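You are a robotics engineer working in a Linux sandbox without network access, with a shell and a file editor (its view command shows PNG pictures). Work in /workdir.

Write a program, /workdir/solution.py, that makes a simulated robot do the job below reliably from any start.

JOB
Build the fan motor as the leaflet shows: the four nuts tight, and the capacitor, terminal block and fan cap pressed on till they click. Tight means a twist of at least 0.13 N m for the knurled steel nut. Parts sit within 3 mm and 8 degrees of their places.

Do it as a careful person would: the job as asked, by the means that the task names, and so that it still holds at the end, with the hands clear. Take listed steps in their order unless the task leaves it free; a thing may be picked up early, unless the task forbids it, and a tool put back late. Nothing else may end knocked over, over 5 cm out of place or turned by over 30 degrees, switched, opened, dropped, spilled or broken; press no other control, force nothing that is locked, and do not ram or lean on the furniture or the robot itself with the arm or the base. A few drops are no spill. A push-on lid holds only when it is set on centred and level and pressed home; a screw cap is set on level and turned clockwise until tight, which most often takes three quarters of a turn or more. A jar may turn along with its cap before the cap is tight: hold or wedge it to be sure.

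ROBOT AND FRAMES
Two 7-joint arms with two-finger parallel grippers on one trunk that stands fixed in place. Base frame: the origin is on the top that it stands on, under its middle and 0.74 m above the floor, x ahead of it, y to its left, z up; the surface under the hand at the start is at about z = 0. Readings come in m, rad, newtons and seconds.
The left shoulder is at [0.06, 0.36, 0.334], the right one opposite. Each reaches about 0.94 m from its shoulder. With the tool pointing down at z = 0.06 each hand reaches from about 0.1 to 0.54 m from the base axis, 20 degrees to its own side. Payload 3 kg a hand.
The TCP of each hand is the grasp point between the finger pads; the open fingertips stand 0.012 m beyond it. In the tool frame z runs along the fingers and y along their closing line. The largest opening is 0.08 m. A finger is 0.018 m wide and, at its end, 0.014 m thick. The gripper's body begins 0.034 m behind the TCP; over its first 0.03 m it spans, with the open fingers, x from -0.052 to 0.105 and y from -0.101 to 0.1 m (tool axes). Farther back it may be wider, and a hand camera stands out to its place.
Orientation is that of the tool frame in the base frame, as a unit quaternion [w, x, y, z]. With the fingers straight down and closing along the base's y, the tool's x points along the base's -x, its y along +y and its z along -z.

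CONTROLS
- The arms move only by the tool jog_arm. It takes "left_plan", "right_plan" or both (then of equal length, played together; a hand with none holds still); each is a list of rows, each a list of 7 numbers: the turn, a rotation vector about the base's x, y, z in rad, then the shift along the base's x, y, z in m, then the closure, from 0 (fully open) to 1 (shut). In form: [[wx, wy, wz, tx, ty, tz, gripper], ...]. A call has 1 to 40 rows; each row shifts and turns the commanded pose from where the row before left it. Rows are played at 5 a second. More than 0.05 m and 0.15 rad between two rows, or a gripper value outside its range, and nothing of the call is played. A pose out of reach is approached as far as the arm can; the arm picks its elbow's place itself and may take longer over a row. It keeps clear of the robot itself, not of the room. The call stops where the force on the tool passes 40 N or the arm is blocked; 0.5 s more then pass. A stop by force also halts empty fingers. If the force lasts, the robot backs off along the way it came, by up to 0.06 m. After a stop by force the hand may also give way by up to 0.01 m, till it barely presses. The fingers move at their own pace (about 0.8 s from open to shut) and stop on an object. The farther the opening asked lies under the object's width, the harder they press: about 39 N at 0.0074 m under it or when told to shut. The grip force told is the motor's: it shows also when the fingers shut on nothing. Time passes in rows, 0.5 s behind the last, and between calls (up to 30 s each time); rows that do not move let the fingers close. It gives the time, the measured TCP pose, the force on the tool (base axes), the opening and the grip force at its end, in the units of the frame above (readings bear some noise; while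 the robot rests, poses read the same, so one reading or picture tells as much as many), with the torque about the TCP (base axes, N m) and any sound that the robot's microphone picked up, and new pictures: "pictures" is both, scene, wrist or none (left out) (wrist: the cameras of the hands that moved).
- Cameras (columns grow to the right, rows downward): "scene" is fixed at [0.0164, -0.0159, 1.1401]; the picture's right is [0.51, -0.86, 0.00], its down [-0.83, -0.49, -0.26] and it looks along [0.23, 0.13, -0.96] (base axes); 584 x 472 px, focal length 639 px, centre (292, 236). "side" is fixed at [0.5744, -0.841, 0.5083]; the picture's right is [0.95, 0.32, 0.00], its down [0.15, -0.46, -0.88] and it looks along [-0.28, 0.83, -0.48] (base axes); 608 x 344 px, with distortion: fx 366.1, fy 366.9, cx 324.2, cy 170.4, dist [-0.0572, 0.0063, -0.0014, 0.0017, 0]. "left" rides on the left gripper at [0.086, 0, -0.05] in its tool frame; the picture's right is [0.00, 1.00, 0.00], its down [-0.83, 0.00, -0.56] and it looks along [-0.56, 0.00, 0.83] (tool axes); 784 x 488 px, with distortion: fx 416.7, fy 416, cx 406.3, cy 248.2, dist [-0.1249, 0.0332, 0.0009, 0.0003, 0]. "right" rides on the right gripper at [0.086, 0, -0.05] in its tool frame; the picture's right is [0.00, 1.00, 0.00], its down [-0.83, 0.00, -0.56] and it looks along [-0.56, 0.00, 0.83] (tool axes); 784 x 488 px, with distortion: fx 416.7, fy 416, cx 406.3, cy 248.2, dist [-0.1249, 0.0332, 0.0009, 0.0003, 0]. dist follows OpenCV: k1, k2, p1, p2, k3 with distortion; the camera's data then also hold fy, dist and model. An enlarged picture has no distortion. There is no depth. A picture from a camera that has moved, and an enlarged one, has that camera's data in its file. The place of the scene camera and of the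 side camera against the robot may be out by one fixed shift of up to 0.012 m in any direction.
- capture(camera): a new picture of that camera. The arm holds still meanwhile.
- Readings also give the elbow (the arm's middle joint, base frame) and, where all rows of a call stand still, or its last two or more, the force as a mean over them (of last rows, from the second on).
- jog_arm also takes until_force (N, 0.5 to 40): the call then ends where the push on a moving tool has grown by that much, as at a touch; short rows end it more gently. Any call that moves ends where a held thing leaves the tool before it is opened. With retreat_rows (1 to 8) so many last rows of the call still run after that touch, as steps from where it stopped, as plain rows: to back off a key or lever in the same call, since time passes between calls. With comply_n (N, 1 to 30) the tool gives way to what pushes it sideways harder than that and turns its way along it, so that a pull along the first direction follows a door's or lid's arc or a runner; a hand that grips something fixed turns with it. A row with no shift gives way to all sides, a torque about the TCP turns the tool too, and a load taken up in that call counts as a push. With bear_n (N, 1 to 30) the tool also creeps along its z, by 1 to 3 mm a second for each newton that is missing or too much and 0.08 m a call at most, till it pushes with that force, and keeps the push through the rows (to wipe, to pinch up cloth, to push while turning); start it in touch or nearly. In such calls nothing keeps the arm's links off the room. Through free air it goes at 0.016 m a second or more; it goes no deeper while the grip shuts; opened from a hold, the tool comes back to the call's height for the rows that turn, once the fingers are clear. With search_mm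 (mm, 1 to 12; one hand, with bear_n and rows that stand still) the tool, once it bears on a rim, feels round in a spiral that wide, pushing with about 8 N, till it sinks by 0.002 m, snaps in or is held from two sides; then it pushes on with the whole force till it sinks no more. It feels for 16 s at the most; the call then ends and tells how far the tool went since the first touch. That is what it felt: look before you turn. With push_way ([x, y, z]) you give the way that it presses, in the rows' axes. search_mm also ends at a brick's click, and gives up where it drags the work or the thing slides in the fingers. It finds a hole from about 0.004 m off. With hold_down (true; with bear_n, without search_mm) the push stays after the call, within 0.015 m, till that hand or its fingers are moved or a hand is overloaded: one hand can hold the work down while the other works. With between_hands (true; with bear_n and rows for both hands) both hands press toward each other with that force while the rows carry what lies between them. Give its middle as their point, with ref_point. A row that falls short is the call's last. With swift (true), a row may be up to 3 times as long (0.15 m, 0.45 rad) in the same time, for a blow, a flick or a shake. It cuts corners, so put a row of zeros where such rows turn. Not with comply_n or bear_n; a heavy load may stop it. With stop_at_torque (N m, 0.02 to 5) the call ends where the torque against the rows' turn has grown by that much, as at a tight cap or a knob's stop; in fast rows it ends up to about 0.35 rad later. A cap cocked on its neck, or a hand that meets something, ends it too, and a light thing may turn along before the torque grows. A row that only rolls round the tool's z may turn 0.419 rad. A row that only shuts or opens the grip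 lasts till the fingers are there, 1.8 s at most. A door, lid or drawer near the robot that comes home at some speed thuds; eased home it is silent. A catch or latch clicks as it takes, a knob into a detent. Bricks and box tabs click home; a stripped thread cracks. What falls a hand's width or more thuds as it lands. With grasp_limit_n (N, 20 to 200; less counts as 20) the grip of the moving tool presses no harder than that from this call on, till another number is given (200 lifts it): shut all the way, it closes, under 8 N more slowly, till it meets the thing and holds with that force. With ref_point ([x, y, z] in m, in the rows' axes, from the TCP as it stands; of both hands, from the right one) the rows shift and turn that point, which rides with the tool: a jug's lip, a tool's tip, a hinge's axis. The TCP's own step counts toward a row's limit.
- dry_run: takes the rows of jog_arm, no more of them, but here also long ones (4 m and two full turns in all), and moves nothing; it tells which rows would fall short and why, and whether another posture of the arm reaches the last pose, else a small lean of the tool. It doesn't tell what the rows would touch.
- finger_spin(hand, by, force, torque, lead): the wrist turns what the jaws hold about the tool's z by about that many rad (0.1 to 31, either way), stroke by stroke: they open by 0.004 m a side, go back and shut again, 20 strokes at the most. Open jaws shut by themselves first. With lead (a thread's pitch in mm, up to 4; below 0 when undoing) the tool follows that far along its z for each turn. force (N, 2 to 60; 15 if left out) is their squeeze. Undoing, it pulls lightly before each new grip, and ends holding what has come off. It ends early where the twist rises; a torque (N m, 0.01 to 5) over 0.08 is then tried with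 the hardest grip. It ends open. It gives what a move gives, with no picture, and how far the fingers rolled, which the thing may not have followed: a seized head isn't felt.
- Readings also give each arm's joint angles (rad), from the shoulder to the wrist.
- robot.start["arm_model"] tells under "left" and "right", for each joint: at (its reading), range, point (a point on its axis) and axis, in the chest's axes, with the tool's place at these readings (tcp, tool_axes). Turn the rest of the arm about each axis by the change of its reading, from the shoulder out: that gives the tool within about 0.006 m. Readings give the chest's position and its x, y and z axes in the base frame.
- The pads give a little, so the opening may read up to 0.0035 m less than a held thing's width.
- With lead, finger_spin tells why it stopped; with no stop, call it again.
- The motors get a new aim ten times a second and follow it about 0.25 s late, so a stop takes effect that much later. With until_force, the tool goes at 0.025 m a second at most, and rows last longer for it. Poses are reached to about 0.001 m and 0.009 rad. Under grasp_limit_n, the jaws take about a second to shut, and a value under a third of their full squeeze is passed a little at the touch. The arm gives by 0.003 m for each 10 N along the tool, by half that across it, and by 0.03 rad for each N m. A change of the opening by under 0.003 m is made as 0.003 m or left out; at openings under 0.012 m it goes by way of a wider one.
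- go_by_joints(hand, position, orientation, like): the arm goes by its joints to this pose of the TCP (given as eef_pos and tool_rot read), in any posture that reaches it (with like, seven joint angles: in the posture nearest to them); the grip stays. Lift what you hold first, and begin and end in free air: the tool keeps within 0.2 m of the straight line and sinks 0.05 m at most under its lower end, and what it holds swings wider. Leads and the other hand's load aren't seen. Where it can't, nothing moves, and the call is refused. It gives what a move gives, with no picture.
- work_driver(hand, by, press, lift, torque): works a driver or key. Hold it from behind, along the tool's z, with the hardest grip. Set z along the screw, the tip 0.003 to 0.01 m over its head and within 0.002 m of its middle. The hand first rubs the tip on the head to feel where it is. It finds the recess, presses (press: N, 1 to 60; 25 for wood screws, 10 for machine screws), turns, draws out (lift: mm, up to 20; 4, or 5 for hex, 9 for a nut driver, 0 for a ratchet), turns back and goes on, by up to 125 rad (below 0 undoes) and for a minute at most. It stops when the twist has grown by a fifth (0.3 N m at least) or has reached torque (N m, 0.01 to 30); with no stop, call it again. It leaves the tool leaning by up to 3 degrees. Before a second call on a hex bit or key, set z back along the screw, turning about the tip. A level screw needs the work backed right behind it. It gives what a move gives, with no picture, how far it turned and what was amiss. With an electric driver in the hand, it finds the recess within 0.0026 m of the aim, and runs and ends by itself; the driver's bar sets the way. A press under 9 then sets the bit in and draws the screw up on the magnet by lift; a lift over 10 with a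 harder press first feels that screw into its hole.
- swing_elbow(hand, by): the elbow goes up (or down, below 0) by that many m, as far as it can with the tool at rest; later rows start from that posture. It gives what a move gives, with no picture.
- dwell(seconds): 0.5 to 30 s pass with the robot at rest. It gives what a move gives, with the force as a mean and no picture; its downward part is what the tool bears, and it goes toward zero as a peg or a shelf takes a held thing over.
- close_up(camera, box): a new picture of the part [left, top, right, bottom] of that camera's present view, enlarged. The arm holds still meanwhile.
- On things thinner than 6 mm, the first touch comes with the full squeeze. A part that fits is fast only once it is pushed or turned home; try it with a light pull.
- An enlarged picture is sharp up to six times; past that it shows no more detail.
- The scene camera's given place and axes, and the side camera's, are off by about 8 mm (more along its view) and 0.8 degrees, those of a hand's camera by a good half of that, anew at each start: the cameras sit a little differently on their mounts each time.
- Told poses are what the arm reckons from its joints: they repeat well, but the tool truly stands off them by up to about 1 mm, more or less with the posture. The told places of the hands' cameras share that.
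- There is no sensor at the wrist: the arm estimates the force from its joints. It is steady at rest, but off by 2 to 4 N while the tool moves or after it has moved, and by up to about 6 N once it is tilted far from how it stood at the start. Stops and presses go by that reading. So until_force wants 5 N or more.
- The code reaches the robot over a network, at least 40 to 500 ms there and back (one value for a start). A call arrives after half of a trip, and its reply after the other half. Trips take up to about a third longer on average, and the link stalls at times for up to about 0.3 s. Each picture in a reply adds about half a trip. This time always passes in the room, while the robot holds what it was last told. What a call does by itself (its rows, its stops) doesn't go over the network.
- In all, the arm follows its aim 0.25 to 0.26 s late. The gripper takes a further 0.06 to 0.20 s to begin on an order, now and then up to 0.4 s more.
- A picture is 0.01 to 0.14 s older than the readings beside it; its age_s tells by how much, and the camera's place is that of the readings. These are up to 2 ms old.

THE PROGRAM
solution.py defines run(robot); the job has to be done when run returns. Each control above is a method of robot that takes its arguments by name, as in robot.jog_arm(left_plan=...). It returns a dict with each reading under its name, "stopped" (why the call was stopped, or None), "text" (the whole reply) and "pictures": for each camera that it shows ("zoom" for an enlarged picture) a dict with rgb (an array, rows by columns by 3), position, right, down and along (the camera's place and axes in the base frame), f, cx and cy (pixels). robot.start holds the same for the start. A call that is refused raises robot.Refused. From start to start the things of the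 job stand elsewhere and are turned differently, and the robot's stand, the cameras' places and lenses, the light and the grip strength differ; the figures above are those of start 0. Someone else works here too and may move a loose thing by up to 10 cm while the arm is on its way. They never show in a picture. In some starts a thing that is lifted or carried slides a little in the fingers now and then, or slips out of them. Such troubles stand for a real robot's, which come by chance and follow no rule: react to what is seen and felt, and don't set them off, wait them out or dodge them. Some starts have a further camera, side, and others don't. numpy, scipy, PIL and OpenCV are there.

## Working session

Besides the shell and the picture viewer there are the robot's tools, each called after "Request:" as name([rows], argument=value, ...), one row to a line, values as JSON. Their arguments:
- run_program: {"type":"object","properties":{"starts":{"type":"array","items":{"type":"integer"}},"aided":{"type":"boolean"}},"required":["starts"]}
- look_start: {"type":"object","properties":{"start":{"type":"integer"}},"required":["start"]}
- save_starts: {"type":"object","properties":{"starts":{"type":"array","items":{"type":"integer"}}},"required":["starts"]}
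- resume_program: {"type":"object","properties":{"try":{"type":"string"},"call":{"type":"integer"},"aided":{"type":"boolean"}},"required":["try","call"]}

Start 0 reads:
time_s: 0.0
left_eef_pos: [0.5, 0.4488, 0.2884]
left_tool_rot: [0.0, 0.0, 1.0, 0.0]
left_wrist_force: [0.0, 0.0, 0.0]
left_moment: [0.0, 0.0, 0.0]
left_finger_gap: 0.0802
left_grasp_force: 0.0
left_joint angles: [-0.216, -0.243, 0.017, 2.457, 0.005, 0.927, -0.202]
left_elbow: [0.065, 0.3601, 0.6611]
right_eef_pos: [0.5257, -0.0344, 0.2606]
right_tool_rot: [0.0, 0.0, 1.0, 0.0]
right_wrist_force: [0.0, 0.0, 0.0]
right_moment: [0.0, 0.0, 0.0]
right_finger_gap: 0.0802
right_grasp_force: 0.0
right_joint angles: [0.518, 0.14, 0.094, 2.086, -0.017, 0.918, 0.621]
right_elbow: [0.1651, -0.2912, 0.636]
chest position: [-0.0003, 0.0, 0.3341]
chest axes: [[1.0, -0.0002, 0.0], [0.0002, 1.0, 0.0], [0.0, 0.0, 1.0]]
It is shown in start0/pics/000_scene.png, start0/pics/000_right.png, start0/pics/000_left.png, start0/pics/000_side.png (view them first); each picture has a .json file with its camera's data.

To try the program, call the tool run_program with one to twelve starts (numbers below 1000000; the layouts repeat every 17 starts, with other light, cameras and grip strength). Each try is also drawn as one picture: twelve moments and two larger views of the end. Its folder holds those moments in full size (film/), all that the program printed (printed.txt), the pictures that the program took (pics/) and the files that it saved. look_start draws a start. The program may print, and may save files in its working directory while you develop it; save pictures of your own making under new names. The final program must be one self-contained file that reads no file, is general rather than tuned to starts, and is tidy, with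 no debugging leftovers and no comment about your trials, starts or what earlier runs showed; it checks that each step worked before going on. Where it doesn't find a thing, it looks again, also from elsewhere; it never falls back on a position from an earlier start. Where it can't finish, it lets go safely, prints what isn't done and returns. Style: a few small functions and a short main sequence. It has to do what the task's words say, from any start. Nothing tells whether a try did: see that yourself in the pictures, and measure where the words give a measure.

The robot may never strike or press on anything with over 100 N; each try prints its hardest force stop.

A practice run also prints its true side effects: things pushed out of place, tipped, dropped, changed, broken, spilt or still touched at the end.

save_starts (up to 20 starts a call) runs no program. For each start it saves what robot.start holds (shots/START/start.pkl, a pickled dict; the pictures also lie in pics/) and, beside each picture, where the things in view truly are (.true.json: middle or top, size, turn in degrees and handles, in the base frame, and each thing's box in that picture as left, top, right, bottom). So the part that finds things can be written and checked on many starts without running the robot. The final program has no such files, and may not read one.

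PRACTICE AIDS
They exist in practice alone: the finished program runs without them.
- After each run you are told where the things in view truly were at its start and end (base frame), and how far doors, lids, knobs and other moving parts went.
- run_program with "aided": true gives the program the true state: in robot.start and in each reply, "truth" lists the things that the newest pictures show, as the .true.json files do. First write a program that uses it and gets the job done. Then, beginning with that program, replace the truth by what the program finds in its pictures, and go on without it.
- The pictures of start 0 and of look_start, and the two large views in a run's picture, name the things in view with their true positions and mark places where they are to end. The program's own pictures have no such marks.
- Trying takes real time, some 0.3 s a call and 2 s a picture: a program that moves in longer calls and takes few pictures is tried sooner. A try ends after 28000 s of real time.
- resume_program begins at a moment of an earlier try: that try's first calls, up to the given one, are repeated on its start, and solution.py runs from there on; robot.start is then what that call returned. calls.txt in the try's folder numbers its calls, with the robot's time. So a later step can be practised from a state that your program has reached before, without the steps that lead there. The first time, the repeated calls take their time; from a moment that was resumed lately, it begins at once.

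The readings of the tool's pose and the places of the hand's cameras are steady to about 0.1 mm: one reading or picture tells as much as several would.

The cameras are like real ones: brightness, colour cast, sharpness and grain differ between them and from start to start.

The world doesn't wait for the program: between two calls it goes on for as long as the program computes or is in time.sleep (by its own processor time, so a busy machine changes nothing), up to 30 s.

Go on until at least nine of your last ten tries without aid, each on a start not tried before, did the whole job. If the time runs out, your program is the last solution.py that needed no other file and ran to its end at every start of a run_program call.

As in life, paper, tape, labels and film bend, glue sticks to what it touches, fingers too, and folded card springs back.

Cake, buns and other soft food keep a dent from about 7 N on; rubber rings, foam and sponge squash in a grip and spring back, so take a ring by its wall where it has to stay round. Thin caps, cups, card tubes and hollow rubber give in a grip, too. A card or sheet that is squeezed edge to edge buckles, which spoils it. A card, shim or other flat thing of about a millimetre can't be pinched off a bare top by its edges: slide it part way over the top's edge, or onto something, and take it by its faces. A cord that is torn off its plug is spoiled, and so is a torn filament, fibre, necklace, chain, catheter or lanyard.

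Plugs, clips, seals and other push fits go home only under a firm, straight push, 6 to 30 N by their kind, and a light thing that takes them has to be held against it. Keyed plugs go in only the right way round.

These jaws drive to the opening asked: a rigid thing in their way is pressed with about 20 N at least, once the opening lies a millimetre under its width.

```bash
cd /workdir; ls -laR . | head -50; nproc; free -g; python3 -c "import numpy, scipy, cv2, PIL; print(numpy.__version__, scipy.__version__, cv2.__version__, PIL.__version__)"; python3 --version; for f in start0/pics/*.json; do echo $f; cat $f; echo; done
```

```text
.:
total 16
drwxr-xr-x  4 agent agent 4096 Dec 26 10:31 .
drwxr-xr-x 22 root  root  4096 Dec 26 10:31 ..
drwxr-xr-x  2 agent agent 4096 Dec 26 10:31 pics
drwxr-xr-x  3 agent agent 4096 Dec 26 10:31 start0

./pics:
total 8
drwxr-xr-x 2 agent agent 4096 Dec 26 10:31 .
drwxr-xr-x 4 agent agent 4096 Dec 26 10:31 ..

./start0:
total 12
drwxr-xr-x 3 agent agent 4096 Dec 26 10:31 .
drwxr-xr-x 4 agent agent 4096 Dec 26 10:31 ..
drwxr-xr-x 2 agent agent 4096 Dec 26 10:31 pics

./start0/pics:
total 1600
drwxr-xr-x 2 agent agent   4096 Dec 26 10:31 .
drwxr-xr-x 3 agent agent   4096 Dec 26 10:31 ..
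-rw-r--r-- 1 agent agent    274 Jan  1  1970 000_left.json
-rw-r--r-- 1 agent agent 496667 Jan  1  1970 000_left.png
-rw-r--r-- 1 agent agent    271 Jan  1  1970 000_right.json
-rw-r--r-- 1 agent agent 428439 Jan  1  1970 000_right.png
-rw-r--r-- 1 agent agent    198 Jan  1  1970 000_scene.json
-rw-r--r-- 1 agent agent 378278 Jan  1  1970 000_scene.png
-rw-r--r-- 1 agent agent    276 Jan  1  1970 000_side.json
-rw-r--r-- 1 agent agent 300763 Jan  1  1970 000_side.png
2
               total        used        free      shared  buff/cache   available
Mem:               3           0           3           0           0           3
Swap:              0           0           0
2.3.5 1.16.1 4.12.0 12.3.0
Python 3.13.15
start0/pics/000_left.json
{"position": [0.4134, 0.4492, 0.3383], "right": [-0.0006, 1.0, 0.0021], "down": [0.8269, -0.0007, 0.5624], "along": [0.5624, 0.0021, -0.8269], "f": 416.7, "cx": 406.3, "cy": 248.2, "fy": 416.0, "dist": [-0.1249, 0.0332, 0.0009, 0.0003, 0], "model": "radial", "age_s": 0.031}
start0/pics/000_right.json
{"position": [0.4395, -0.0343, 0.3109], "right": [-0.0013, 1.0, 0.0012], "down": [0.827, 0.0005, 0.5622], "along": [0.5622, 0.0018, -0.827], "f": 416.7, "cx": 406.3, "cy": 248.2, "fy": 416.0, "dist": [-0.1249, 0.0332, 0.0009, 0.0003, 0], "model": "radial", "age_s": 0.04}
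start0/pics/000_scene.json
{"position": [0.0164, -0.0159, 1.1401], "right": [0.5055, -0.8628, 0.0], "down": [-0.832, -0.4875, -0.2648], "along": [0.2285, 0.1339, -0.9643], "f": 638.7, "cx": 292.0, "cy": 236.0, "age_s": 0.071}
start0/pics/000_side.json
{"position": [0.5744, -0.841, 0.5083], "right": [0.9473, 0.3202, 0.0], "down": [0.1542, -0.4563, -0.8764], "along": [-0.2806, 0.8302, -0.4817], "f": 366.1, "cx": 324.2, "cy": 170.4, "fy": 366.9, "dist": [-0.0572, 0.0063, -0.0014, 0.0017, 0], "model": "radial", "age_s": 0.061}
```

View /workdir/start0/pics/000_scene.png

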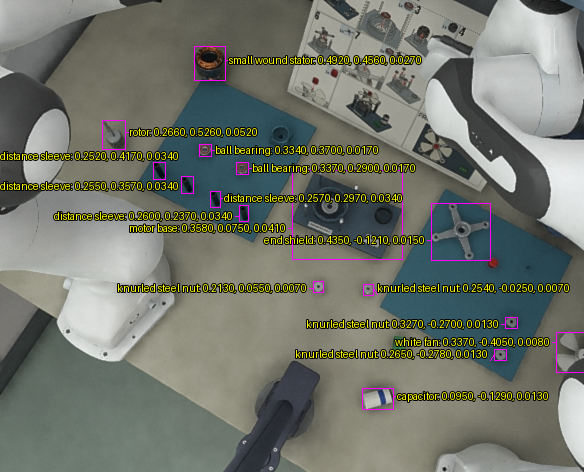

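View /workdir/start0/pics/000_right.png

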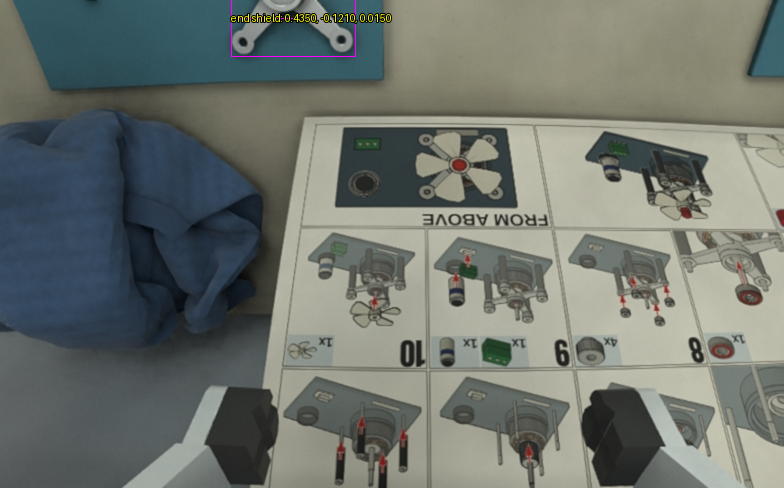

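View /workdir/start0/pics/000_left.png

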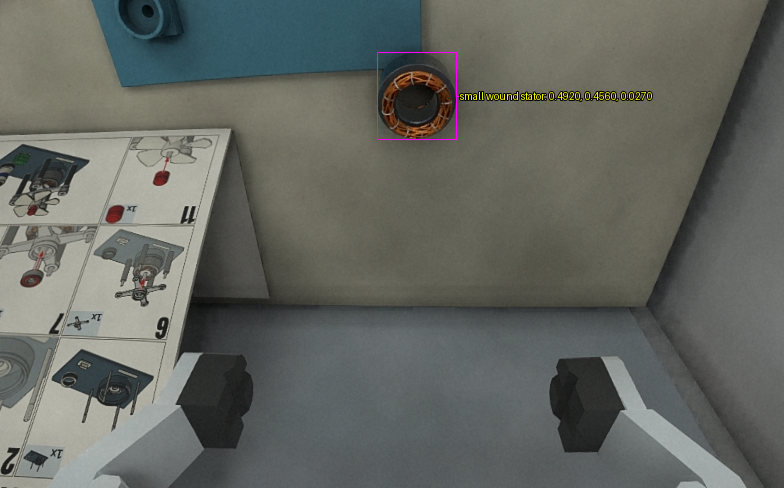

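View /workdir/start0/pics/000_side.png

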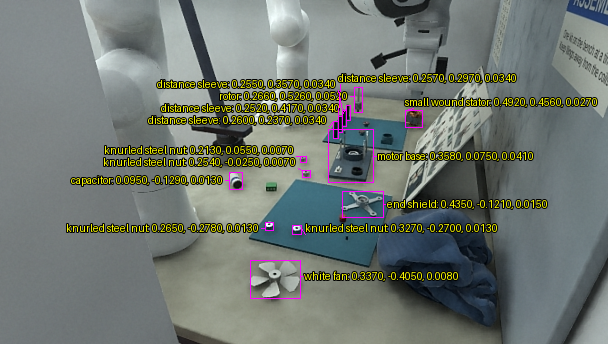

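Request:
save_starts(starts=[0,1,2,3,4,5,6,7,8,9,10,11,12,13,14,15,16])

```text
shots/0: start.pkl, pics/000_scene.true.json, pics/000_right.true.json, pics/000_left.true.json, pics/000_side.true.json
shots/1: start.pkl, pics/000_scene.true.json, pics/000_right.true.json, pics/000_left.true.json, pics/000_side.true.json
shots/2: start.pkl, pics/000_scene.true.json, pics/000_right.true.json, pics/000_left.true.json, pics/000_side.true.json
shots/3: start.pkl, pics/000_scene.true.json, pics/000_right.true.json, pics/000_left.true.json, pics/000_side.true.json
shots/4: start.pkl, pics/000_scene.true.json, pics/000_right.true.json, pics/000_left.true.json, pics/000_side.true.json
shots/5: start.pkl, pics/000_scene.true.json, pics/000_right.true.json, pics/000_left.true.json, pics/000_side.true.json
shots/6: start.pkl, pics/000_scene.true.json, pics/000_right.true.json, pics/000_left.true.json, pics/000_side.true.json
shots/7: start.pkl, pics/000_scene.true.json, pics/000_right.true.json, pics/000_left.true.json, pics/000_side.true.json
shots/8: start.pkl, pics/000_scene.true.json, pics/000_right.true.json, pics/000_left.true.json, pics/000_side.true.json
shots/9: start.pkl, pics/000_scene.true.json, pics/000_right.true.json, pics/000_left.true.json, pics/000_side.true.json
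shots/10: start.pkl, pics/000_scene.true.json, pics/000_right.true.json, pics/000_left.true.json, pics/000_side.true.json
shots/11: start.pkl, pics/000_scene.true.json, pics/000_right.true.json, pics/000_left.true.json, pics/000_side.true.json
shots/12: start.pkl, pics/000_scene.true.json, pics/000_right.true.json, pics/000_left.true.json, pics/000_side.true.json
shots/13: start.pkl, pics/000_scene.true.json, pics/000_right.true.json, pics/000_left.true.json, pics/000_side.true.json
shots/14: start.pkl, pics/000_scene.true.json, pics/000_right.true.json, pics/000_left.true.json, pics/000_side.true.json
shots/15: start.pkl, pics/000_scene.true.json, pics/000_right.true.json, pics/000_left.true.json, pics/000_side.true.json
shots/16: start.pkl, pics/000_scene.true.json, pics/000_right.true.json, pics/000_left.true.json, pics/000_side.true.json
```

```bash
cd /workdir; ls shots/0 shots/0/pics; cat shots/0/pics/000_scene.true.json; python3 -c "
import pickle
d=pickle.load(open('shots/0/start.pkl','rb'))
for k,v in d.items():
    if k=='pictures':
        for c,p in v.items(): print(c,{a:(b.shape if a=='rgb' else b) for a,b in p.items()})
    else: print(k,v)
"
```

```text
shots/0:
pics
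start.pkl

shots/0/pics:
000_left.json
000_left.png
000_left.true.json
000_right.json
000_right.png
000_right.true.json
000_scene.json
000_scene.png
000_scene.true.json
000_side.json
000_side.png
000_side.true.json
{"time_s": 0.0, "things": [{"name": "motor base", "centre": [0.358, 0.075, 0.041], "size": [0.18, 0.104, 0.082], "yaw": -84.0, "tilt": 0, "foot_top_z": [0.0, 0.082], "box": [292, 170, 402, 259]}, {"name": "ball bearing", "centre": [0.334, 0.37, 0.017], "size": [0.022, 0.022, 0.007], "yaw": -88.0, "tilt": 0, "foot_top_z": [0.013, 0.02], "box": [199, 144, 211, 156]}, {"name": "ball bearing", "centre": [0.337, 0.29, 0.017], "size": [0.022, 0.022, 0.007], "yaw": -88.0, "tilt": 0, "foot_top_z": [0.013, 0.02], "box": [236, 162, 248, 174]}, {"name": "small wound stator", "centre": [0.492, 0.456, 0.027], "size": [0.058, 0.058, 0.046], "yaw": -51.0, "tilt": 9, "foot_top_z": [-0.002, 0.055], "box": [194, 46, 225, 80]}, {"name": "rotor", "centre": [0.266, 0.526, 0.052], "size": [0.029, 0.029, 0.103], "yaw": 149.0, "tilt": 0, "foot_top_z": [0.0, 0.103], "box": [102, 120, 125, 149]}, {"name": "distance sleeve", "centre": [0.252, 0.417, 0.034], "size": [0.012, 0.012, 0.056], "yaw": -88.0, "tilt": 0, "foot_top_z": [0.006, 0.062], "box": [153, 162, 165, 179]}, {"name": "distance sleeve", "centre": [0.255, 0.357, 0.034], "size": [0.012, 0.012, 0.056], "yaw": -88.0, "tilt": 0, "foot_top_z": [0.006, 0.062], "box": [181, 176, 193, 193]}, {"name": "distance sleeve", "centre": [0.257, 0.297, 0.034], "size": [0.012, 0.012, 0.056], "yaw": -88.0, "tilt": 0, "foot_top_z": [0.006, 0.062], "box": [210, 191, 220, 207]}, {"name": "distance sleeve", "centre": [0.26, 0.237, 0.034], "size": [0.012, 0.012, 0.056], "yaw": -88.0, "tilt": 0, "foot_top_z": [0.006, 0.062], "box": [239, 205, 248, 221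]}, {"name": "end shield", "centre": [0.435, -0.121, 0.015], "size": [0.084, 0.084, 0.017], "yaw": -90.0, "tilt": 0, "foot_top_z": [0.006, 0.023], "box": [431, 203, 490, 260]}, {"name": "white fan", "centre": [0.337, -0.405, 0.008], "size": [0.089, 0.092, 0.016], "yaw": 139.0, "tilt": 0, "foot_top_z": [0.0, 0.016], "box": [556, 332, 584, 372]}, {"name": "knurled steel nut", "centre": [0.327, -0.27, 0.013], "size": [0.018, 0.018, 0.013], "yaw": 160.0, "tilt": 0, "foot_top_z": [0.006, 0.019], "box": [505, 317, 517, 328]}, {"name": "knurled steel nut", "centre": [0.254, -0.025, 0.007], "size": [0.018, 0.018, 0.013], "yaw": 136.0, "tilt": 0, "foot_top_z": [0.0, 0.013], "box": [363, 284, 373, 295]}, {"name": "knurled steel nut", "centre": [0.213, 0.055, 0.007], "size": [0.018, 0.018, 0.013], "yaw": 13.0, "tilt": 0, "foot_top_z": [0.0, 0.013], "box": [313, 281, 323, 292]}, {"name": "knurled steel nut", "centre": [0.265, -0.278, 0.013], "size": [0.018, 0.018, 0.013], "yaw": -90.0, "tilt": 0, "foot_top_z": [0.006, 0.019], "box": [494, 349, 506, 360]}, {"name": "capacitor", "centre": [0.095, -0.129, 0.013], "size": [0.025, 0.025, 0.049], "yaw": -46.0, "tilt": 90, "foot_top_z": [0.0, 0.025], "box": [362, 388, 393, 409]}]}stopped None
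text time_s: 0.0
left_eef_pos: [0.5, 0.4488, 0.2884]
left_tool_rot: [0.0, 0.0, 1.0, 0.0]
left_wrist_force: [0.0, 0.0, 0.0]
left_moment: [0.0, 0.0, 0.0]
left_finger_gap: 0.0802
left_grasp_force: 0.0
left_joint angles: [-0.216, -0.243, 0.017, 2.457, 0.005, 0.927, -0.202]
left_elbow: [0.065, 0.3601, 0.6611]
right_eef_pos: [0.5257, -0.0344, 0.2606]
right_tool_rot: [0.0, 0.0, 1.0, 0.0]
right_wrist_force: [0.0, 0.0, 0.0]
right_moment: [0.0, 0.0, 0.0]
right_finger_gap: 0.0802
right_grasp_force: 0.0
right_joint angles: [0.518, 0.14, 0.094, 2.086, -0.017, 0.918, 0.621]
right_elbow: [0.1651, -0.2912, 0.636]
chest position: [-0.0003, 0.0, 0.3341]
chest axes: [[1.0, -0.0002, 0.0], [0.0002, 1.0, 0.0], [0.0, 0.0, 1.0]]
time_s 0.0
left_eef_pos [0.5, 0.4488, 0.2884]
left_tool_rot [0.0, 0.0, 1.0, 0.0]
left_wrist_force [0.0, 0.0, 0.0]
left_moment [0.0, 0.0, 0.0]
left_finger_gap 0.0802
left_grasp_force 0.0
left_joint angles [-0.216, -0.243, 0.017, 2.457, 0.005, 0.927, -0.202]
left_elbow [0.065, 0.3601, 0.6611]
right_eef_pos [0.5257, -0.0344, 0.2606]
right_tool_rot [0.0, 0.0, 1.0, 0.0]
right_wrist_force [0.0, 0.0, 0.0]
right_moment [0.0, 0.0, 0.0]
right_finger_gap 0.0802
right_grasp_force 0.0
right_joint angles [0.518, 0.14, 0.094, 2.086, -0.017, 0.918, 0.621]
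right_elbow [0.1651, -0.2912, 0.636]
chest position [-0.0003, 0.0, 0.3341]
chest axes [[1.0, -0.0002, 0.0], [0.0002, 1.0, 0.0], [0.0, 0.0, 1.0]]
scene {'position': array([ 0.0164, -0.0159,  1.1401]), 'right': array([ 0.5055, -0.8628,  0.    ]), 'down': array([-0.832 , -0.4875, -0.2648]), 'along': array([ 0.2285,  0.1339, -0.9643]), 'f': 638.7, 'cx': 292.0, 'cy': 236.0, 'age_s': 0.071, 'rgb': (472, 584, 3)}
right {'position': array([ 0.4395, -0.0343,  0.3109]), 'right': array([-0.0013,  1.    ,  0.0012]), 'down': array([8.270e-01, 5.000e-04, 5.622e-01]), 'along': array([ 0.5622,  0.0018, -0.827 ]), 'f': 416.7, 'cx': 406.3, 'cy': 248.2, 'fy': 416.0, 'dist': array([-0.1249,  0.0332,  0.0009,  0.0003,  0.    ]), 'model': 'radial', 'age_s': 0.04, 'rgb': (488, 784, 3)}
left {'position': array([0.4134, 0.4492, 0.3383]), 'right': array([-6.0e-04,  1.0e+00,  2.1e-03]), 'down': array([ 8.269e-01, -7.000e-04,  5.624e-01]), 'along': array([ 0.5624,  0.0021, -0.8269]), 'f': 416.7, 'cx': 406.3, 'cy': 248.2, 'fy': 416.0, 'dist': array([-0.1249,  0.0332,  0.0009,  0.0003,  0.    ]), 'model': 'radial', 'age_s': 0.031, 'rgb': (488, 784, 3)}
side {'position': array([ 0.5744, -0.841 ,  0.5083]), 'right': array([0.9473, 0.3202, 0.    ]), 'down': array([ 0.1542, -0.4563, -0.8764]), 'along': array([-0.2806,  0.8302, -0.4817]), 'f': 366.1, 'cx': 324.2, 'cy': 170.4, 'fy': 366.9, 'dist': array([-0.0572,  0.0063, -0.0014,  0.0017,  0.    ]), 'model': 'radial', 'age_s': 0.061, 'rgb': (344, 608, 3)}
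arm_model {'left': {'at': [-0.21712, -0.24208, 0.01745, 2.45777, 0.00489, 0.9259, -0.20316], 'range': [[-2.86234, 2.86234], [-1.72788, 1.72788], [-2.86234, 2.86234], [0.10472, 3.03687], [-2.86234, 2.86234], [-0.57596, 3.12414], [-3.64774, 2.07694]], 'point': [[0.06, 0.36, 0.0], [0.06, 0.36, 0.0], [-0.014, 0.3437, 0.3068], [0.0646, 0.3595, 0.3266], [0.4138, 0.4311, 0.1617], [0.4138, 0.4311, 0.1617], [0.4999, 0.4489, 0.0547]], 'axis': [[0.0, 0.0, -1.0], [-0.2154, 0.9765, 0.0], [0.2341, 0.0516, -0.9709], [-0.1988, 0.98, 0.0042], [-0.7827, -0.1613, 0.6012], [-0.2017, 0.9795, 0.0003], [0.0001, -0.0003, 1.0]], 'slides': [False, False, False, False, False, False, False], 'tcp': [0.4999, 0.4489, -0.0453], 'tool_axes': [[-1.0, 0.0001, 0.0001], [0.0001, 1.0, 0.0003], [-0.0001, 0.0003, -1.0]]}, 'right': {'at': [0.51906, 0.1391, 0.09372, 2.08567, -0.01658, 0.91822, 0.62116], 'range': [[-2.86234, 2.86234], [-1.72788, 1.72788], [-2.86234, 2.86234], [0.10472, 3.03687], [-2.86234, 2.86234], [-0.57596, 3.12414], [-3.64774, 2.07694]], 'point': [[0.06, -0.36, 0.0], [0.06, -0.36, 0.0], [0.0981, -0.3383, 0.313], [0.1649, -0.2912, 0.3016], [0.4543, -0.0855, 0.1337], [0.4543, -0.0855, 0.1337], [0.5257, -0.0343, 0.0266]], 'axis': [[0.0, 0.0, 1.0], [-0.496, 0.8683, 0.0], [0.1205, 0.0688, 0.9903], [-0.5743, 0.8186, 0.013], [0.6455, 0.4625, -0.6079], [-0.5826, 0.8128, -0.0002], [-0.0005, -0.0007, -1.0]], 'slides': [False, False, False, False, False, False, False], 'tcp': [0.5257, -0.0344, -0.0734], 'tool_axes': [[-1.0, -0.0008, 0.0005], [-0.0008, 1.0, -0.0007], [-0.0005, -0.0007, -1.0]]}}
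```

```bash
cd /workdir; mkdir -p tmp; cat > montage.py <<'E'
import sys
from PIL import Image, ImageDraw
def montage(files, out, cols=3, scale=1.0, labels=None):
    ims=[Image.open(f).convert('RGB') if isinstance(f,str) else Image.fromarray(f) for f in files]
    w=int(max(i.width for i in ims)*scale); h=int(max(i.height for i in ims)*scale)
    rows=(len(ims)+cols-1)//cols
    M=Image.new('RGB',(w*cols,h*rows))
    for k,i in enumerate(ims):
        i=i.resize((int(i.width*scale),int(i.height*scale)),Image.LANCZOS)
        if labels: ImageDraw.Draw(i).text((3,3),str(labels[k]),fill=(255,255,0))
        M.paste(i,((k%cols)*w,(k//cols)*h))
    M.save(out)
if __name__=='__main__':
    montage(sys.argv[4:],sys.argv[1],int(sys.argv[2]),float(sys.argv[3]),[f[-30:] for f in sys.argv[4:]])
E
python3 montage.py tmp/a.png 3 1 shots/{0,1,2,3,4,5}/pics/000_scene.png
python3 montage.py tmp/b.png 3 1 shots/{6,7,8,9,10,11}/pics/000_scene.png
python3 montage.py tmp/c.png 3 1 shots/{12,13,14,15,16}/pics/000_scene.png
python3 - <<'E'
import json,glob
for s in range(17):
    th={}
    for f in glob.glob(f'shots/{s}/pics/*.true.json'):
        for t in json.load(open(f))['things']:
            th[(t['name'],tuple(t['centre']))]=t
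    print('---',s,len(th))
    for k in sorted(th):
        t=th[k]; print('  ',t['name'],t['centre'],t['size'] if s<2 else '',t['yaw'],t['tilt'],t['foot_top_z'],{a:b for a,b in t.items() if a not in ('name','centre','size','yaw','tilt','foot_top_z','box')} or '')
E
```

```text
--- 0 16
   ball bearing [0.334, 0.37, 0.017] [0.022, 0.022, 0.007] -88.0 0 [0.013, 0.02] 
   ball bearing [0.337, 0.29, 0.017] [0.022, 0.022, 0.007] -88.0 0 [0.013, 0.02] 
   capacitor [0.095, -0.129, 0.013] [0.025, 0.025, 0.049] -46.0 90 [0.0, 0.025] 
   distance sleeve [0.252, 0.417, 0.034] [0.012, 0.012, 0.056] -88.0 0 [0.006, 0.062] 
   distance sleeve [0.255, 0.357, 0.034] [0.012, 0.012, 0.056] -88.0 0 [0.006, 0.062] 
   distance sleeve [0.257, 0.297, 0.034] [0.012, 0.012, 0.056] -88.0 0 [0.006, 0.062] 
   distance sleeve [0.26, 0.237, 0.034] [0.012, 0.012, 0.056] -88.0 0 [0.006, 0.062] 
   end shield [0.435, -0.121, 0.015] [0.084, 0.084, 0.017] -90.0 0 [0.006, 0.023] 
   knurled steel nut [0.213, 0.055, 0.007] [0.018, 0.018, 0.013] 13.0 0 [0.0, 0.013] 
   knurled steel nut [0.254, -0.025, 0.007] [0.018, 0.018, 0.013] 136.0 0 [0.0, 0.013] 
   knurled steel nut [0.265, -0.278, 0.013] [0.018, 0.018, 0.013] -90.0 0 [0.006, 0.019] 
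   knurled steel nut [0.327, -0.27, 0.013] [0.018, 0.018, 0.013] 160.0 0 [0.006, 0.019] 
   motor base [0.358, 0.075, 0.041] [0.18, 0.104, 0.082] -84.0 0 [0.0, 0.082] 
   rotor [0.266, 0.526, 0.052] [0.029, 0.029, 0.103] 149.0 0 [0.0, 0.103] 
   small wound stator [0.492, 0.456, 0.027] [0.058, 0.058, 0.046] -51.0 9 [-0.002, 0.055] 
   white fan [0.337, -0.405, 0.008] [0.089, 0.092, 0.016] 139.0 0 [0.0, 0.016] 
--- 1 16
   ball bearing [0.28, 0.256, 0.017] [0.022, 0.022, 0.007] -94.0 0 [0.013, 0.02] 
   ball bearing [0.286, 0.335, 0.017] [0.022, 0.022, 0.007] -94.0 0 [0.013, 0.02] 
   capacitor [0.129, 0.003, 0.013] [0.025, 0.025, 0.049] -141.0 90 [0.0, 0.025] 
   distance sleeve [0.197, 0.211, 0.034] [0.012, 0.012, 0.056] -94.0 0 [0.006, 0.062] 
   distance sleeve [0.201, 0.271, 0.034] [0.012, 0.012, 0.056] -94.0 0 [0.006, 0.062] 
   distance sleeve [0.205, 0.331, 0.034] [0.012, 0.012, 0.056] -94.0 0 [0.006, 0.062] 
   distance sleeve [0.209, 0.391, 0.034] [0.012, 0.012, 0.056] -94.0 0 [0.006, 0.062] 
   end shield [0.383, -0.152, 0.015] [0.084, 0.084, 0.017] -90.0 0 [0.006, 0.023] 
   knurled steel nut [0.058, -0.212, 0.007] [0.018, 0.018, 0.013] -13.0 0 [0.0, 0.013] 
   knurled steel nut [0.178, -0.27, 0.007] [0.018, 0.018, 0.013] -18.0 10 [-0.001, 0.016] 
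   knurled steel nut [0.215, -0.31, 0.013] [0.018, 0.018, 0.013] -90.0 0 [0.006, 0.019] 
   knurled steel nut [0.308, -0.115, 0.013] [0.018, 0.018, 0.013] 128.0 0 [0.006, 0.019] 
   motor base [0.29, 0.049, 0.041] [0.18, 0.104, 0.082] -82.0 0 [0.0, 0.082] 
   rotor [0.41, -0.022, 0.052] [0.029, 0.029, 0.103] -126.0 0 [0.0, 0.103] 
   small wound stator [0.429, 0.372, 0.029] [0.058, 0.058, 0.046] -103.0 0 [0.006, 0.052] 
   white fan [0.333, -0.41, 0.008] [0.089, 0.092, 0.016] 110.0 0 [0.0, 0.016] 
--- 2 16
   ball bearing [0.35, 0.305, 0.017]  -90.0 0 [0.013, 0.02] 
   ball bearing [0.35, 0.385, 0.017]  -90.0 0 [0.013, 0.02] 
   capacitor [0.214, -0.16, 0.012]  -174.0 90 [-0.005, 0.03] 
   distance sleeve [0.27, 0.255, 0.034]  -90.0 0 [0.006, 0.062] 
   distance sleeve [0.27, 0.315, 0.034]  -90.0 0 [0.006, 0.062] 
   distance sleeve [0.27, 0.375, 0.034]  -90.0 0 [0.006, 0.062] 
   distance sleeve [0.27, 0.435, 0.034]  -90.0 0 [0.006, 0.062] 
   end shield [0.421, -0.118, 0.015]  78.0 0 [0.006, 0.023] 
   knurled steel nut [0.17, -0.18, 0.007]  -167.0 0 [0.0, 0.013] 
   knurled steel nut [0.227, 0.135, 0.007]  74.0 0 [0.0, 0.013] 
   knurled steel nut [0.265, -0.26, 0.013]  -90.0 0 [0.006, 0.019] 
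   knurled steel nut [0.307, -0.274, 0.013]  29.0 0 [0.006, 0.019] 
   motor base [0.36, 0.09, 0.041]  -98.0 0 [0.0, 0.082] 
   rotor [0.547, 0.369, 0.052]  -83.0 0 [0.0, 0.103] 
   small wound stator [0.394, 0.563, 0.023]  147.0 0 [0.0, 0.046] 
   white fan [0.423, -0.291, 0.014]  134.0 0 [0.006, 0.022] 
--- 3 16
   ball bearing [0.35, 0.305, 0.017]  -90.0 0 [0.013, 0.02] 
   ball bearing [0.35, 0.385, 0.017]  -90.0 0 [0.013, 0.02] 
   capacitor [0.322, -0.055, 0.018]  -45.0 90 [0.004, 0.033] 
   distance sleeve [0.27, 0.255, 0.034]  -90.0 0 [0.006, 0.062] 
   distance sleeve [0.27, 0.315, 0.034]  -90.0 0 [0.006, 0.062] 
   distance sleeve [0.27, 0.375, 0.034]  -90.0 0 [0.006, 0.062] 
   distance sleeve [0.27, 0.435, 0.034]  -90.0 0 [0.006, 0.062] 
   end shield [0.233, -0.343, 0.012]  48.0 3 [0.0, 0.024] 
   knurled steel nut [0.099, -0.177, 0.007]  61.0 0 [0.0, 0.013] 
   knurled steel nut [0.237, 0.138, 0.007]  96.0 0 [0.0, 0.013] 
   knurled steel nut [0.255, -0.261, 0.013]  -92.0 0 [0.006, 0.019] 
   knurled steel nut [0.311, -0.217, 0.013]  -111.0 0 [0.006, 0.019] 
   motor base [0.34, 0.09, 0.041]  -90.0 0 [0.0, 0.082] 
   rotor [0.206, 0.202, 0.052]  -177.0 0 [0.0, 0.103] 
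   small wound stator [0.396, 0.226, 0.029]  -95.0 0 [0.006, 0.052] 
   white fan [0.413, -0.179, 0.014]  -179.0 0 [0.006, 0.022] 
--- 4 16
   ball bearing [0.286, 0.382, 0.017]  -88.0 0 [0.013, 0.02] 
   ball bearing [0.289, 0.302, 0.017]  -88.0 0 [0.013, 0.02] 
   capacitor [0.262, -0.135, 0.019]  -76.0 90 [0.006, 0.031] 
   distance sleeve [0.205, 0.43, 0.034]  -88.0 0 [0.006, 0.062] 
   distance sleeve [0.206, 0.37, 0.034]  -88.0 0 [0.006, 0.062] 
   distance sleeve [0.208, 0.31, 0.034]  -88.0 0 [0.006, 0.062] 
   distance sleeve [0.21, 0.25, 0.034]  -88.0 0 [0.006, 0.062] 
   end shield [0.385, -0.066, 0.015]  97.0 0 [0.006, 0.023] 
   knurled steel nut [0.166, 0.072, 0.007]  19.0 0 [0.0, 0.013] 
   knurled steel nut [0.177, -0.22, 0.007]  91.0 9 [-0.001, 0.015] 
   knurled steel nut [0.215, -0.26, 0.013]  -90.0 0 [0.006, 0.019] 
   knurled steel nut [0.306, -0.099, 0.013]  -102.0 0 [0.006, 0.019] 
   motor base [0.27, 0.09, 0.041]  -95.0 0 [0.0, 0.082] 
   rotor [0.356, 0.238, 0.058]  -54.0 0 [0.006, 0.109] 
   small wound stator [0.391, 0.145, 0.023]  111.0 0 [0.0, 0.046] 
   white fan [0.257, -0.379, 0.008]  159.0 0 [0.0, 0.016] 
--- 5 16
   ball bearing [0.294, 0.213, 0.017]  -93.0 0 [0.013, 0.02] 
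   ball bearing [0.299, 0.293, 0.017]  -93.0 0 [0.013, 0.02] 
   capacitor [0.103, -0.173, 0.013]  -42.0 90 [0.0, 0.025] 
   distance sleeve [0.212, 0.167, 0.034]  -93.0 0 [0.006, 0.062] 
   distance sleeve [0.215, 0.227, 0.034]  -93.0 0 [0.006, 0.062] 
   distance sleeve [0.218, 0.287, 0.034]  -93.0 0 [0.006, 0.062] 
   distance sleeve [0.222, 0.347, 0.034]  -93.0 0 [0.006, 0.062] 
   end shield [0.404, -0.067, 0.009]  80.0 0 [0.0, 0.017] 
   knurled steel nut [0.199, -0.111, 0.007]  -134.0 0 [0.0, 0.013] 
   knurled steel nut [0.199, 0.002, 0.007]  -142.0 0 [0.0, 0.013] 
   knurled steel nut [0.215, -0.36, 0.013]  -90.0 0 [0.006, 0.019] 
   knurled steel nut [0.353, -0.326, 0.013]  -70.0 0 [0.006, 0.019] 
   motor base [0.29, -0.01, 0.041]  -90.0 0 [0.0, 0.082] 
   rotor [0.412, 0.273, 0.058]  -41.0 0 [0.006, 0.109] 
   small wound stator [0.412, 0.079, 0.023]  -7.0 0 [0.0, 0.046] 
   white fan [0.363, -0.464, 0.008]  84.0 0 [0.0, 0.016] 
--- 6 16
   ball bearing [0.288, 0.377, 0.017]  -85.0 0 [0.013, 0.02] 
   ball bearing [0.295, 0.298, 0.017]  -85.0 0 [0.013, 0.02] 
   capacitor [0.176, 0.151, 0.013]  -56.0 90 [0.0, 0.025] 
   distance sleeve [0.204, 0.421, 0.034]  -85.0 0 [0.006, 0.062] 
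   distance sleeve [0.21, 0.361, 0.034]  -85.0 0 [0.006, 0.062] 
   distance sleeve [0.215, 0.301, 0.034]  -85.0 0 [0.006, 0.062] 
   distance sleeve [0.22, 0.241, 0.034]  -85.0 0 [0.006, 0.062] 
   end shield [0.411, -0.035, 0.014]  91.0 7 [0.0, 0.027] 
   knurled steel nut [0.129, -0.216, 0.007]  -135.0 0 [0.0, 0.013] 
   knurled steel nut [0.152, 0.025, 0.007]  16.0 0 [0.0, 0.013] 
   knurled steel nut [0.217, -0.262, 0.013]  -90.0 0 [0.006, 0.019] 
   knurled steel nut [0.29, -0.234, 0.013]  -161.0 0 [0.006, 0.019] 
   motor base [0.29, 0.09, 0.041]  -90.0 0 [0.0, 0.082] 
   rotor [0.37, 0.358, 0.058]  -162.0 0 [0.006, 0.109] 
   small wound stator [0.447, 0.426, 0.027]  92.0 9 [-0.001, 0.054] 
   white fan [0.385, -0.241, 0.014]  -90.0 0 [0.006, 0.022] 
--- 7 16
   ball bearing [0.35, 0.105, 0.017]  -90.0 0 [0.013, 0.02] 
   ball bearing [0.35, 0.185, 0.017]  -90.0 0 [0.013, 0.02] 
   capacitor [0.127, -0.496, 0.013]  165.0 90 [0.0, 0.025] 
   distance sleeve [0.27, 0.055, 0.034]  -90.0 0 [0.006, 0.062] 
   distance sleeve [0.27, 0.115, 0.034]  -90.0 0 [0.006, 0.062] 
   distance sleeve [0.27, 0.175, 0.034]  -90.0 0 [0.006, 0.062] 
   distance sleeve [0.27, 0.235, 0.034]  -90.0 0 [0.006, 0.062] 
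   end shield [0.441, -0.473, 0.015]  -3.0 0 [0.006, 0.023] 
   knurled steel nut [0.117, -0.226, 0.007]  -75.0 0 [0.0, 0.013] 
   knurled steel nut [0.246, -0.13, 0.007]  -18.0 0 [0.0, 0.013] 
   knurled steel nut [0.271, -0.454, 0.013]  -90.0 0 [0.006, 0.019] 
   knurled steel nut [0.275, -0.368, 0.013]  -170.0 0 [0.006, 0.019] 
   motor base [0.366, -0.097, 0.041]  -96.0 0 [0.0, 0.082] 
   rotor [0.135, 0.072, 0.052]  -10.0 0 [0.0, 0.103] 
   small wound stator [0.156, -0.002, 0.023]  -155.0 0 [0.0, 0.046] 
   white fan [0.232, -0.576, 0.008]  -2.0 0 [0.0, 0.016] 
--- 8 16
   ball bearing [0.327, 0.19, 0.017]  -91.0 0 [0.013, 0.02] 
   ball bearing [0.329, 0.27, 0.017]  -91.0 0 [0.013, 0.02] 
   capacitor [0.247, -0.183, 0.018]  79.0 90 [0.003, 0.033] 
   distance sleeve [0.246, 0.142, 0.034]  -91.0 0 [0.006, 0.062] 
   distance sleeve [0.247, 0.202, 0.034]  -91.0 0 [0.006, 0.062] 
   distance sleeve [0.249, 0.262, 0.034]  -91.0 0 [0.006, 0.062] 
   distance sleeve [0.25, 0.322, 0.034]  -91.0 0 [0.006, 0.062] 
   end shield [0.415, -0.257, 0.015]  -125.0 0 [0.006, 0.023] 
   knurled steel nut [0.165, -0.11, 0.007]  -128.0 0 [0.0, 0.013] 
   knurled steel nut [0.248, 0.005, 0.007]  37.0 0 [0.0, 0.013] 
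   knurled steel nut [0.267, -0.365, 0.013]  -90.0 0 [0.006, 0.019] 
   knurled steel nut [0.301, -0.289, 0.013]  0.0 0 [0.006, 0.019] 
   motor base [0.362, -0.013, 0.041]  -87.0 0 [0.0, 0.082] 
   rotor [0.526, 0.378, 0.052]  175.0 0 [0.0, 0.103] 
   small wound stator [0.311, 0.333, 0.029]  99.0 0 [0.006, 0.052] 
   white fan [0.444, -0.452, 0.008]  -149.0 0 [0.0, 0.016] 
--- 9 16
   ball bearing [0.3, 0.255, 0.017]  -90.0 0 [0.013, 0.02] 
   ball bearing [0.3, 0.335, 0.017]  -90.0 0 [0.013, 0.02] 
   capacitor [0.073, -0.078, 0.013]  116.0 90 [0.0, 0.025] 
   distance sleeve [0.22, 0.205, 0.034]  -90.0 0 [0.006, 0.062] 
   distance sleeve [0.22, 0.265, 0.034]  -90.0 0 [0.006, 0.062] 
   distance sleeve [0.22, 0.325, 0.034]  -90.0 0 [0.006, 0.062] 
   distance sleeve [0.22, 0.385, 0.034]  -90.0 0 [0.006, 0.062] 
   end shield [0.38, -0.147, 0.015]  -88.0 0 [0.006, 0.023] 
   knurled steel nut [0.201, -0.096, 0.013]  89.0 0 [0.006, 0.019] 
   knurled steel nut [0.218, -0.312, 0.013]  -88.0 0 [0.006, 0.019] 
   knurled steel nut [0.273, -0.327, 0.013]  133.0 0 [0.006, 0.019] 
   knurled steel nut [0.273, -0.098, 0.013]  141.0 0 [0.006, 0.019] 
   motor base [0.277, 0.046, 0.041]  -88.0 0 [0.0, 0.082] 
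   rotor [0.374, 0.124, 0.052]  133.0 0 [0.0, 0.103] 
   small wound stator [0.036, 0.178, 0.023]  111.0 0 [0.0, 0.046] 
   white fan [0.368, -0.328, 0.014]  136.0 0 [0.006, 0.022] 
--- 10 16
   ball bearing [0.35, 0.255, 0.017]  -90.0 0 [0.013, 0.02] 
   ball bearing [0.35, 0.335, 0.017]  -90.0 0 [0.013, 0.02] 
   capacitor [0.144, -0.229, 0.013]  -156.0 90 [-0.001, 0.026] 
   distance sleeve [0.27, 0.205, 0.034]  -90.0 0 [0.006, 0.062] 
   distance sleeve [0.27, 0.265, 0.034]  -90.0 0 [0.006, 0.062] 
   distance sleeve [0.27, 0.325, 0.034]  -90.0 0 [0.006, 0.062] 
   distance sleeve [0.27, 0.385, 0.034]  -90.0 0 [0.006, 0.062] 
   end shield [0.418, -0.17, 0.015]  84.0 0 [0.006, 0.023] 
   knurled steel nut [0.136, 0.009, 0.007]  135.0 0 [0.0, 0.013] 
   knurled steel nut [0.254, 0.08, 0.007]  -70.0 0 [0.0, 0.013] 
   knurled steel nut [0.262, -0.204, 0.013]  142.0 0 [0.006, 0.019] 
   knurled steel nut [0.267, -0.308, 0.013]  -87.0 0 [0.006, 0.019] 
   motor base [0.352, 0.042, 0.041]  -89.0 0 [0.0, 0.082] 
   rotor [0.151, 0.234, 0.052]  -128.0 0 [0.0, 0.103] 
   small wound stator [0.218, 0.399, 0.027]  -93.0 9 [-0.001, 0.054] 
   white fan [0.37, -0.41, 0.008]  -166.0 0 [0.0, 0.016] 
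--- 11 16
   ball bearing [0.291, 0.308, 0.017]  -90.0 0 [0.013, 0.02] 
   ball bearing [0.291, 0.388, 0.017]  -90.0 0 [0.013, 0.02] 
   capacitor [0.132, -0.186, 0.013]  -36.0 90 [0.0, 0.025] 
   distance sleeve [0.211, 0.258, 0.034]  -90.0 0 [0.006, 0.062] 
   distance sleeve [0.211, 0.318, 0.034]  -90.0 0 [0.006, 0.062] 
   distance sleeve [0.211, 0.378, 0.034]  -90.0 0 [0.006, 0.062] 
   distance sleeve [0.211, 0.438, 0.034]  -90.0 0 [0.006, 0.062] 
   end shield [0.375, -0.065, 0.015]  162.0 0 [0.006, 0.023] 
   knurled steel nut [0.131, 0.135, 0.007]  1.0 0 [0.0, 0.013] 
   knurled steel nut [0.157, 0.086, 0.007]  -179.0 0 [0.0, 0.013] 
   knurled steel nut [0.179, 0.024, 0.007]  134.0 0 [0.0, 0.013] 
   knurled steel nut [0.215, -0.26, 0.013]  -90.0 0 [0.006, 0.019] 
   motor base [0.287, 0.11, 0.041]  -92.0 0 [0.0, 0.082] 
   rotor [0.398, 0.028, 0.052]  129.0 0 [0.0, 0.103] 
   small wound stator [0.422, 0.475, 0.028]  -167.0 12 [-0.003, 0.059] 
   white fan [0.329, -0.354, 0.008]  -52.0 0 [0.0, 0.016] 
--- 12 16
   ball bearing [0.35, 0.305, 0.017]  -90.0 0 [0.013, 0.02] 
   ball bearing [0.35, 0.385, 0.017]  -90.0 0 [0.013, 0.02] 
   capacitor [0.231, 0.135, 0.013]  -92.0 90 [0.0, 0.025] 
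   distance sleeve [0.27, 0.255, 0.034]  -90.0 0 [0.006, 0.062] 
   distance sleeve [0.27, 0.315, 0.034]  -90.0 0 [0.006, 0.062] 
   distance sleeve [0.27, 0.375, 0.034]  -90.0 0 [0.006, 0.062] 
   distance sleeve [0.27, 0.435, 0.034]  -90.0 0 [0.006, 0.062] 
   end shield [0.461, -0.021, 0.013]  1.0 6 [0.0, 0.025] 
   knurled steel nut [0.255, 0.014, 0.007]  -169.0 0 [0.0, 0.013] 
   knurled steel nut [0.265, -0.26, 0.013]  -90.0 0 [0.006, 0.019] 
   knurled steel nut [0.283, -0.041, 0.013]  127.0 0 [0.006, 0.019] 
   knurled steel nut [0.309, -0.169, 0.013]  174.0 0 [0.006, 0.019] 
   motor base [0.344, 0.086, 0.041]  -90.0 0 [0.0, 0.082] 
   rotor [0.081, 0.224, 0.052]  99.0 0 [0.0, 0.103] 
   small wound stator [0.54, 0.415, 0.023]  -161.0 0 [0.0, 0.046] 
   white fan [0.366, -0.329, 0.01]  -141.0 5 [-0.003, 0.024] 
--- 13 16
   ball bearing [0.322, 0.235, 0.017]  -96.0 0 [0.013, 0.02] 
   ball bearing [0.33, 0.314, 0.017]  -96.0 0 [0.013, 0.02] 
   capacitor [0.316, -0.337, 0.019]  98.0 90 [0.006, 0.031] 
   distance sleeve [0.238, 0.193, 0.034]  -96.0 0 [0.006, 0.062] 
   distance sleeve [0.243, 0.253, 0.034]  -96.0 0 [0.006, 0.062] 
   distance sleeve [0.249, 0.312, 0.034]  -96.0 0 [0.006, 0.062] 
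   distance sleeve [0.255, 0.372, 0.034]  -96.0 0 [0.006, 0.062] 
   end shield [0.45, -0.184, 0.015]  -22.0 0 [0.006, 0.023] 
   knurled steel nut [0.247, -0.07, 0.007]  157.0 0 [0.0, 0.013] 
   knurled steel nut [0.265, -0.36, 0.013]  -90.0 0 [0.006, 0.019] 
   knurled steel nut [0.293, -0.227, 0.013]  -47.0 0 [0.006, 0.019] 
   knurled steel nut [0.294, -0.284, 0.013]  167.0 0 [0.006, 0.019] 
   motor base [0.364, 0.005, 0.041]  -82.0 0 [0.0, 0.082] 
   rotor [0.164, 0.107, 0.052]  -175.0 0 [0.0, 0.103] 
   small wound stator [0.432, 0.366, 0.029]  98.0 0 [0.006, 0.052] 
   white fan [0.298, -0.473, 0.008]  108.0 0 [0.0, 0.016] 
--- 14 16
   ball bearing [0.345, 0.308, 0.017]  -91.0 0 [0.013, 0.02] 
   ball bearing [0.346, 0.388, 0.017]  -91.0 0 [0.013, 0.02] 
   capacitor [0.298, -0.14, 0.019]  -3.0 90 [0.006, 0.031] 
   distance sleeve [0.265, 0.259, 0.034]  -91.0 0 [0.006, 0.062] 
   distance sleeve [0.266, 0.319, 0.034]  -91.0 0 [0.006, 0.062] 
   distance sleeve [0.266, 0.379, 0.034]  -91.0 0 [0.006, 0.062] 
   distance sleeve [0.267, 0.439, 0.034]  -91.0 0 [0.006, 0.062] 
   end shield [0.417, -0.09, 0.015]  149.0 0 [0.006, 0.023] 
   knurled steel nut [0.177, 0.131, 0.007]  54.0 0 [0.0, 0.013] 
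   knurled steel nut [0.196, 0.024, 0.007]  -163.0 0 [0.0, 0.013] 
   knurled steel nut [0.265, -0.26, 0.013]  -90.0 0 [0.006, 0.019] 
   knurled steel nut [0.336, -0.273, 0.013]  160.0 0 [0.006, 0.019] 
   motor base [0.346, 0.08, 0.041]  -95.0 0 [0.0, 0.082] 
   rotor [0.365, 0.21, 0.052]  -105.0 0 [0.0, 0.103] 
   small wound stator [0.435, 0.452, 0.029]  164.0 0 [0.006, 0.052] 
   white fan [0.433, -0.24, 0.014]  -90.0 0 [0.006, 0.022] 
--- 15 16
   ball bearing [0.329, 0.334, 0.017]  -96.0 0 [0.013, 0.02] 
   ball bearing [0.337, 0.413, 0.017]  -96.0 0 [0.013, 0.02] Traceback (most recent call last):
  File "<stdin>", line 9, in <module>
KeyError: 'yaw'
```

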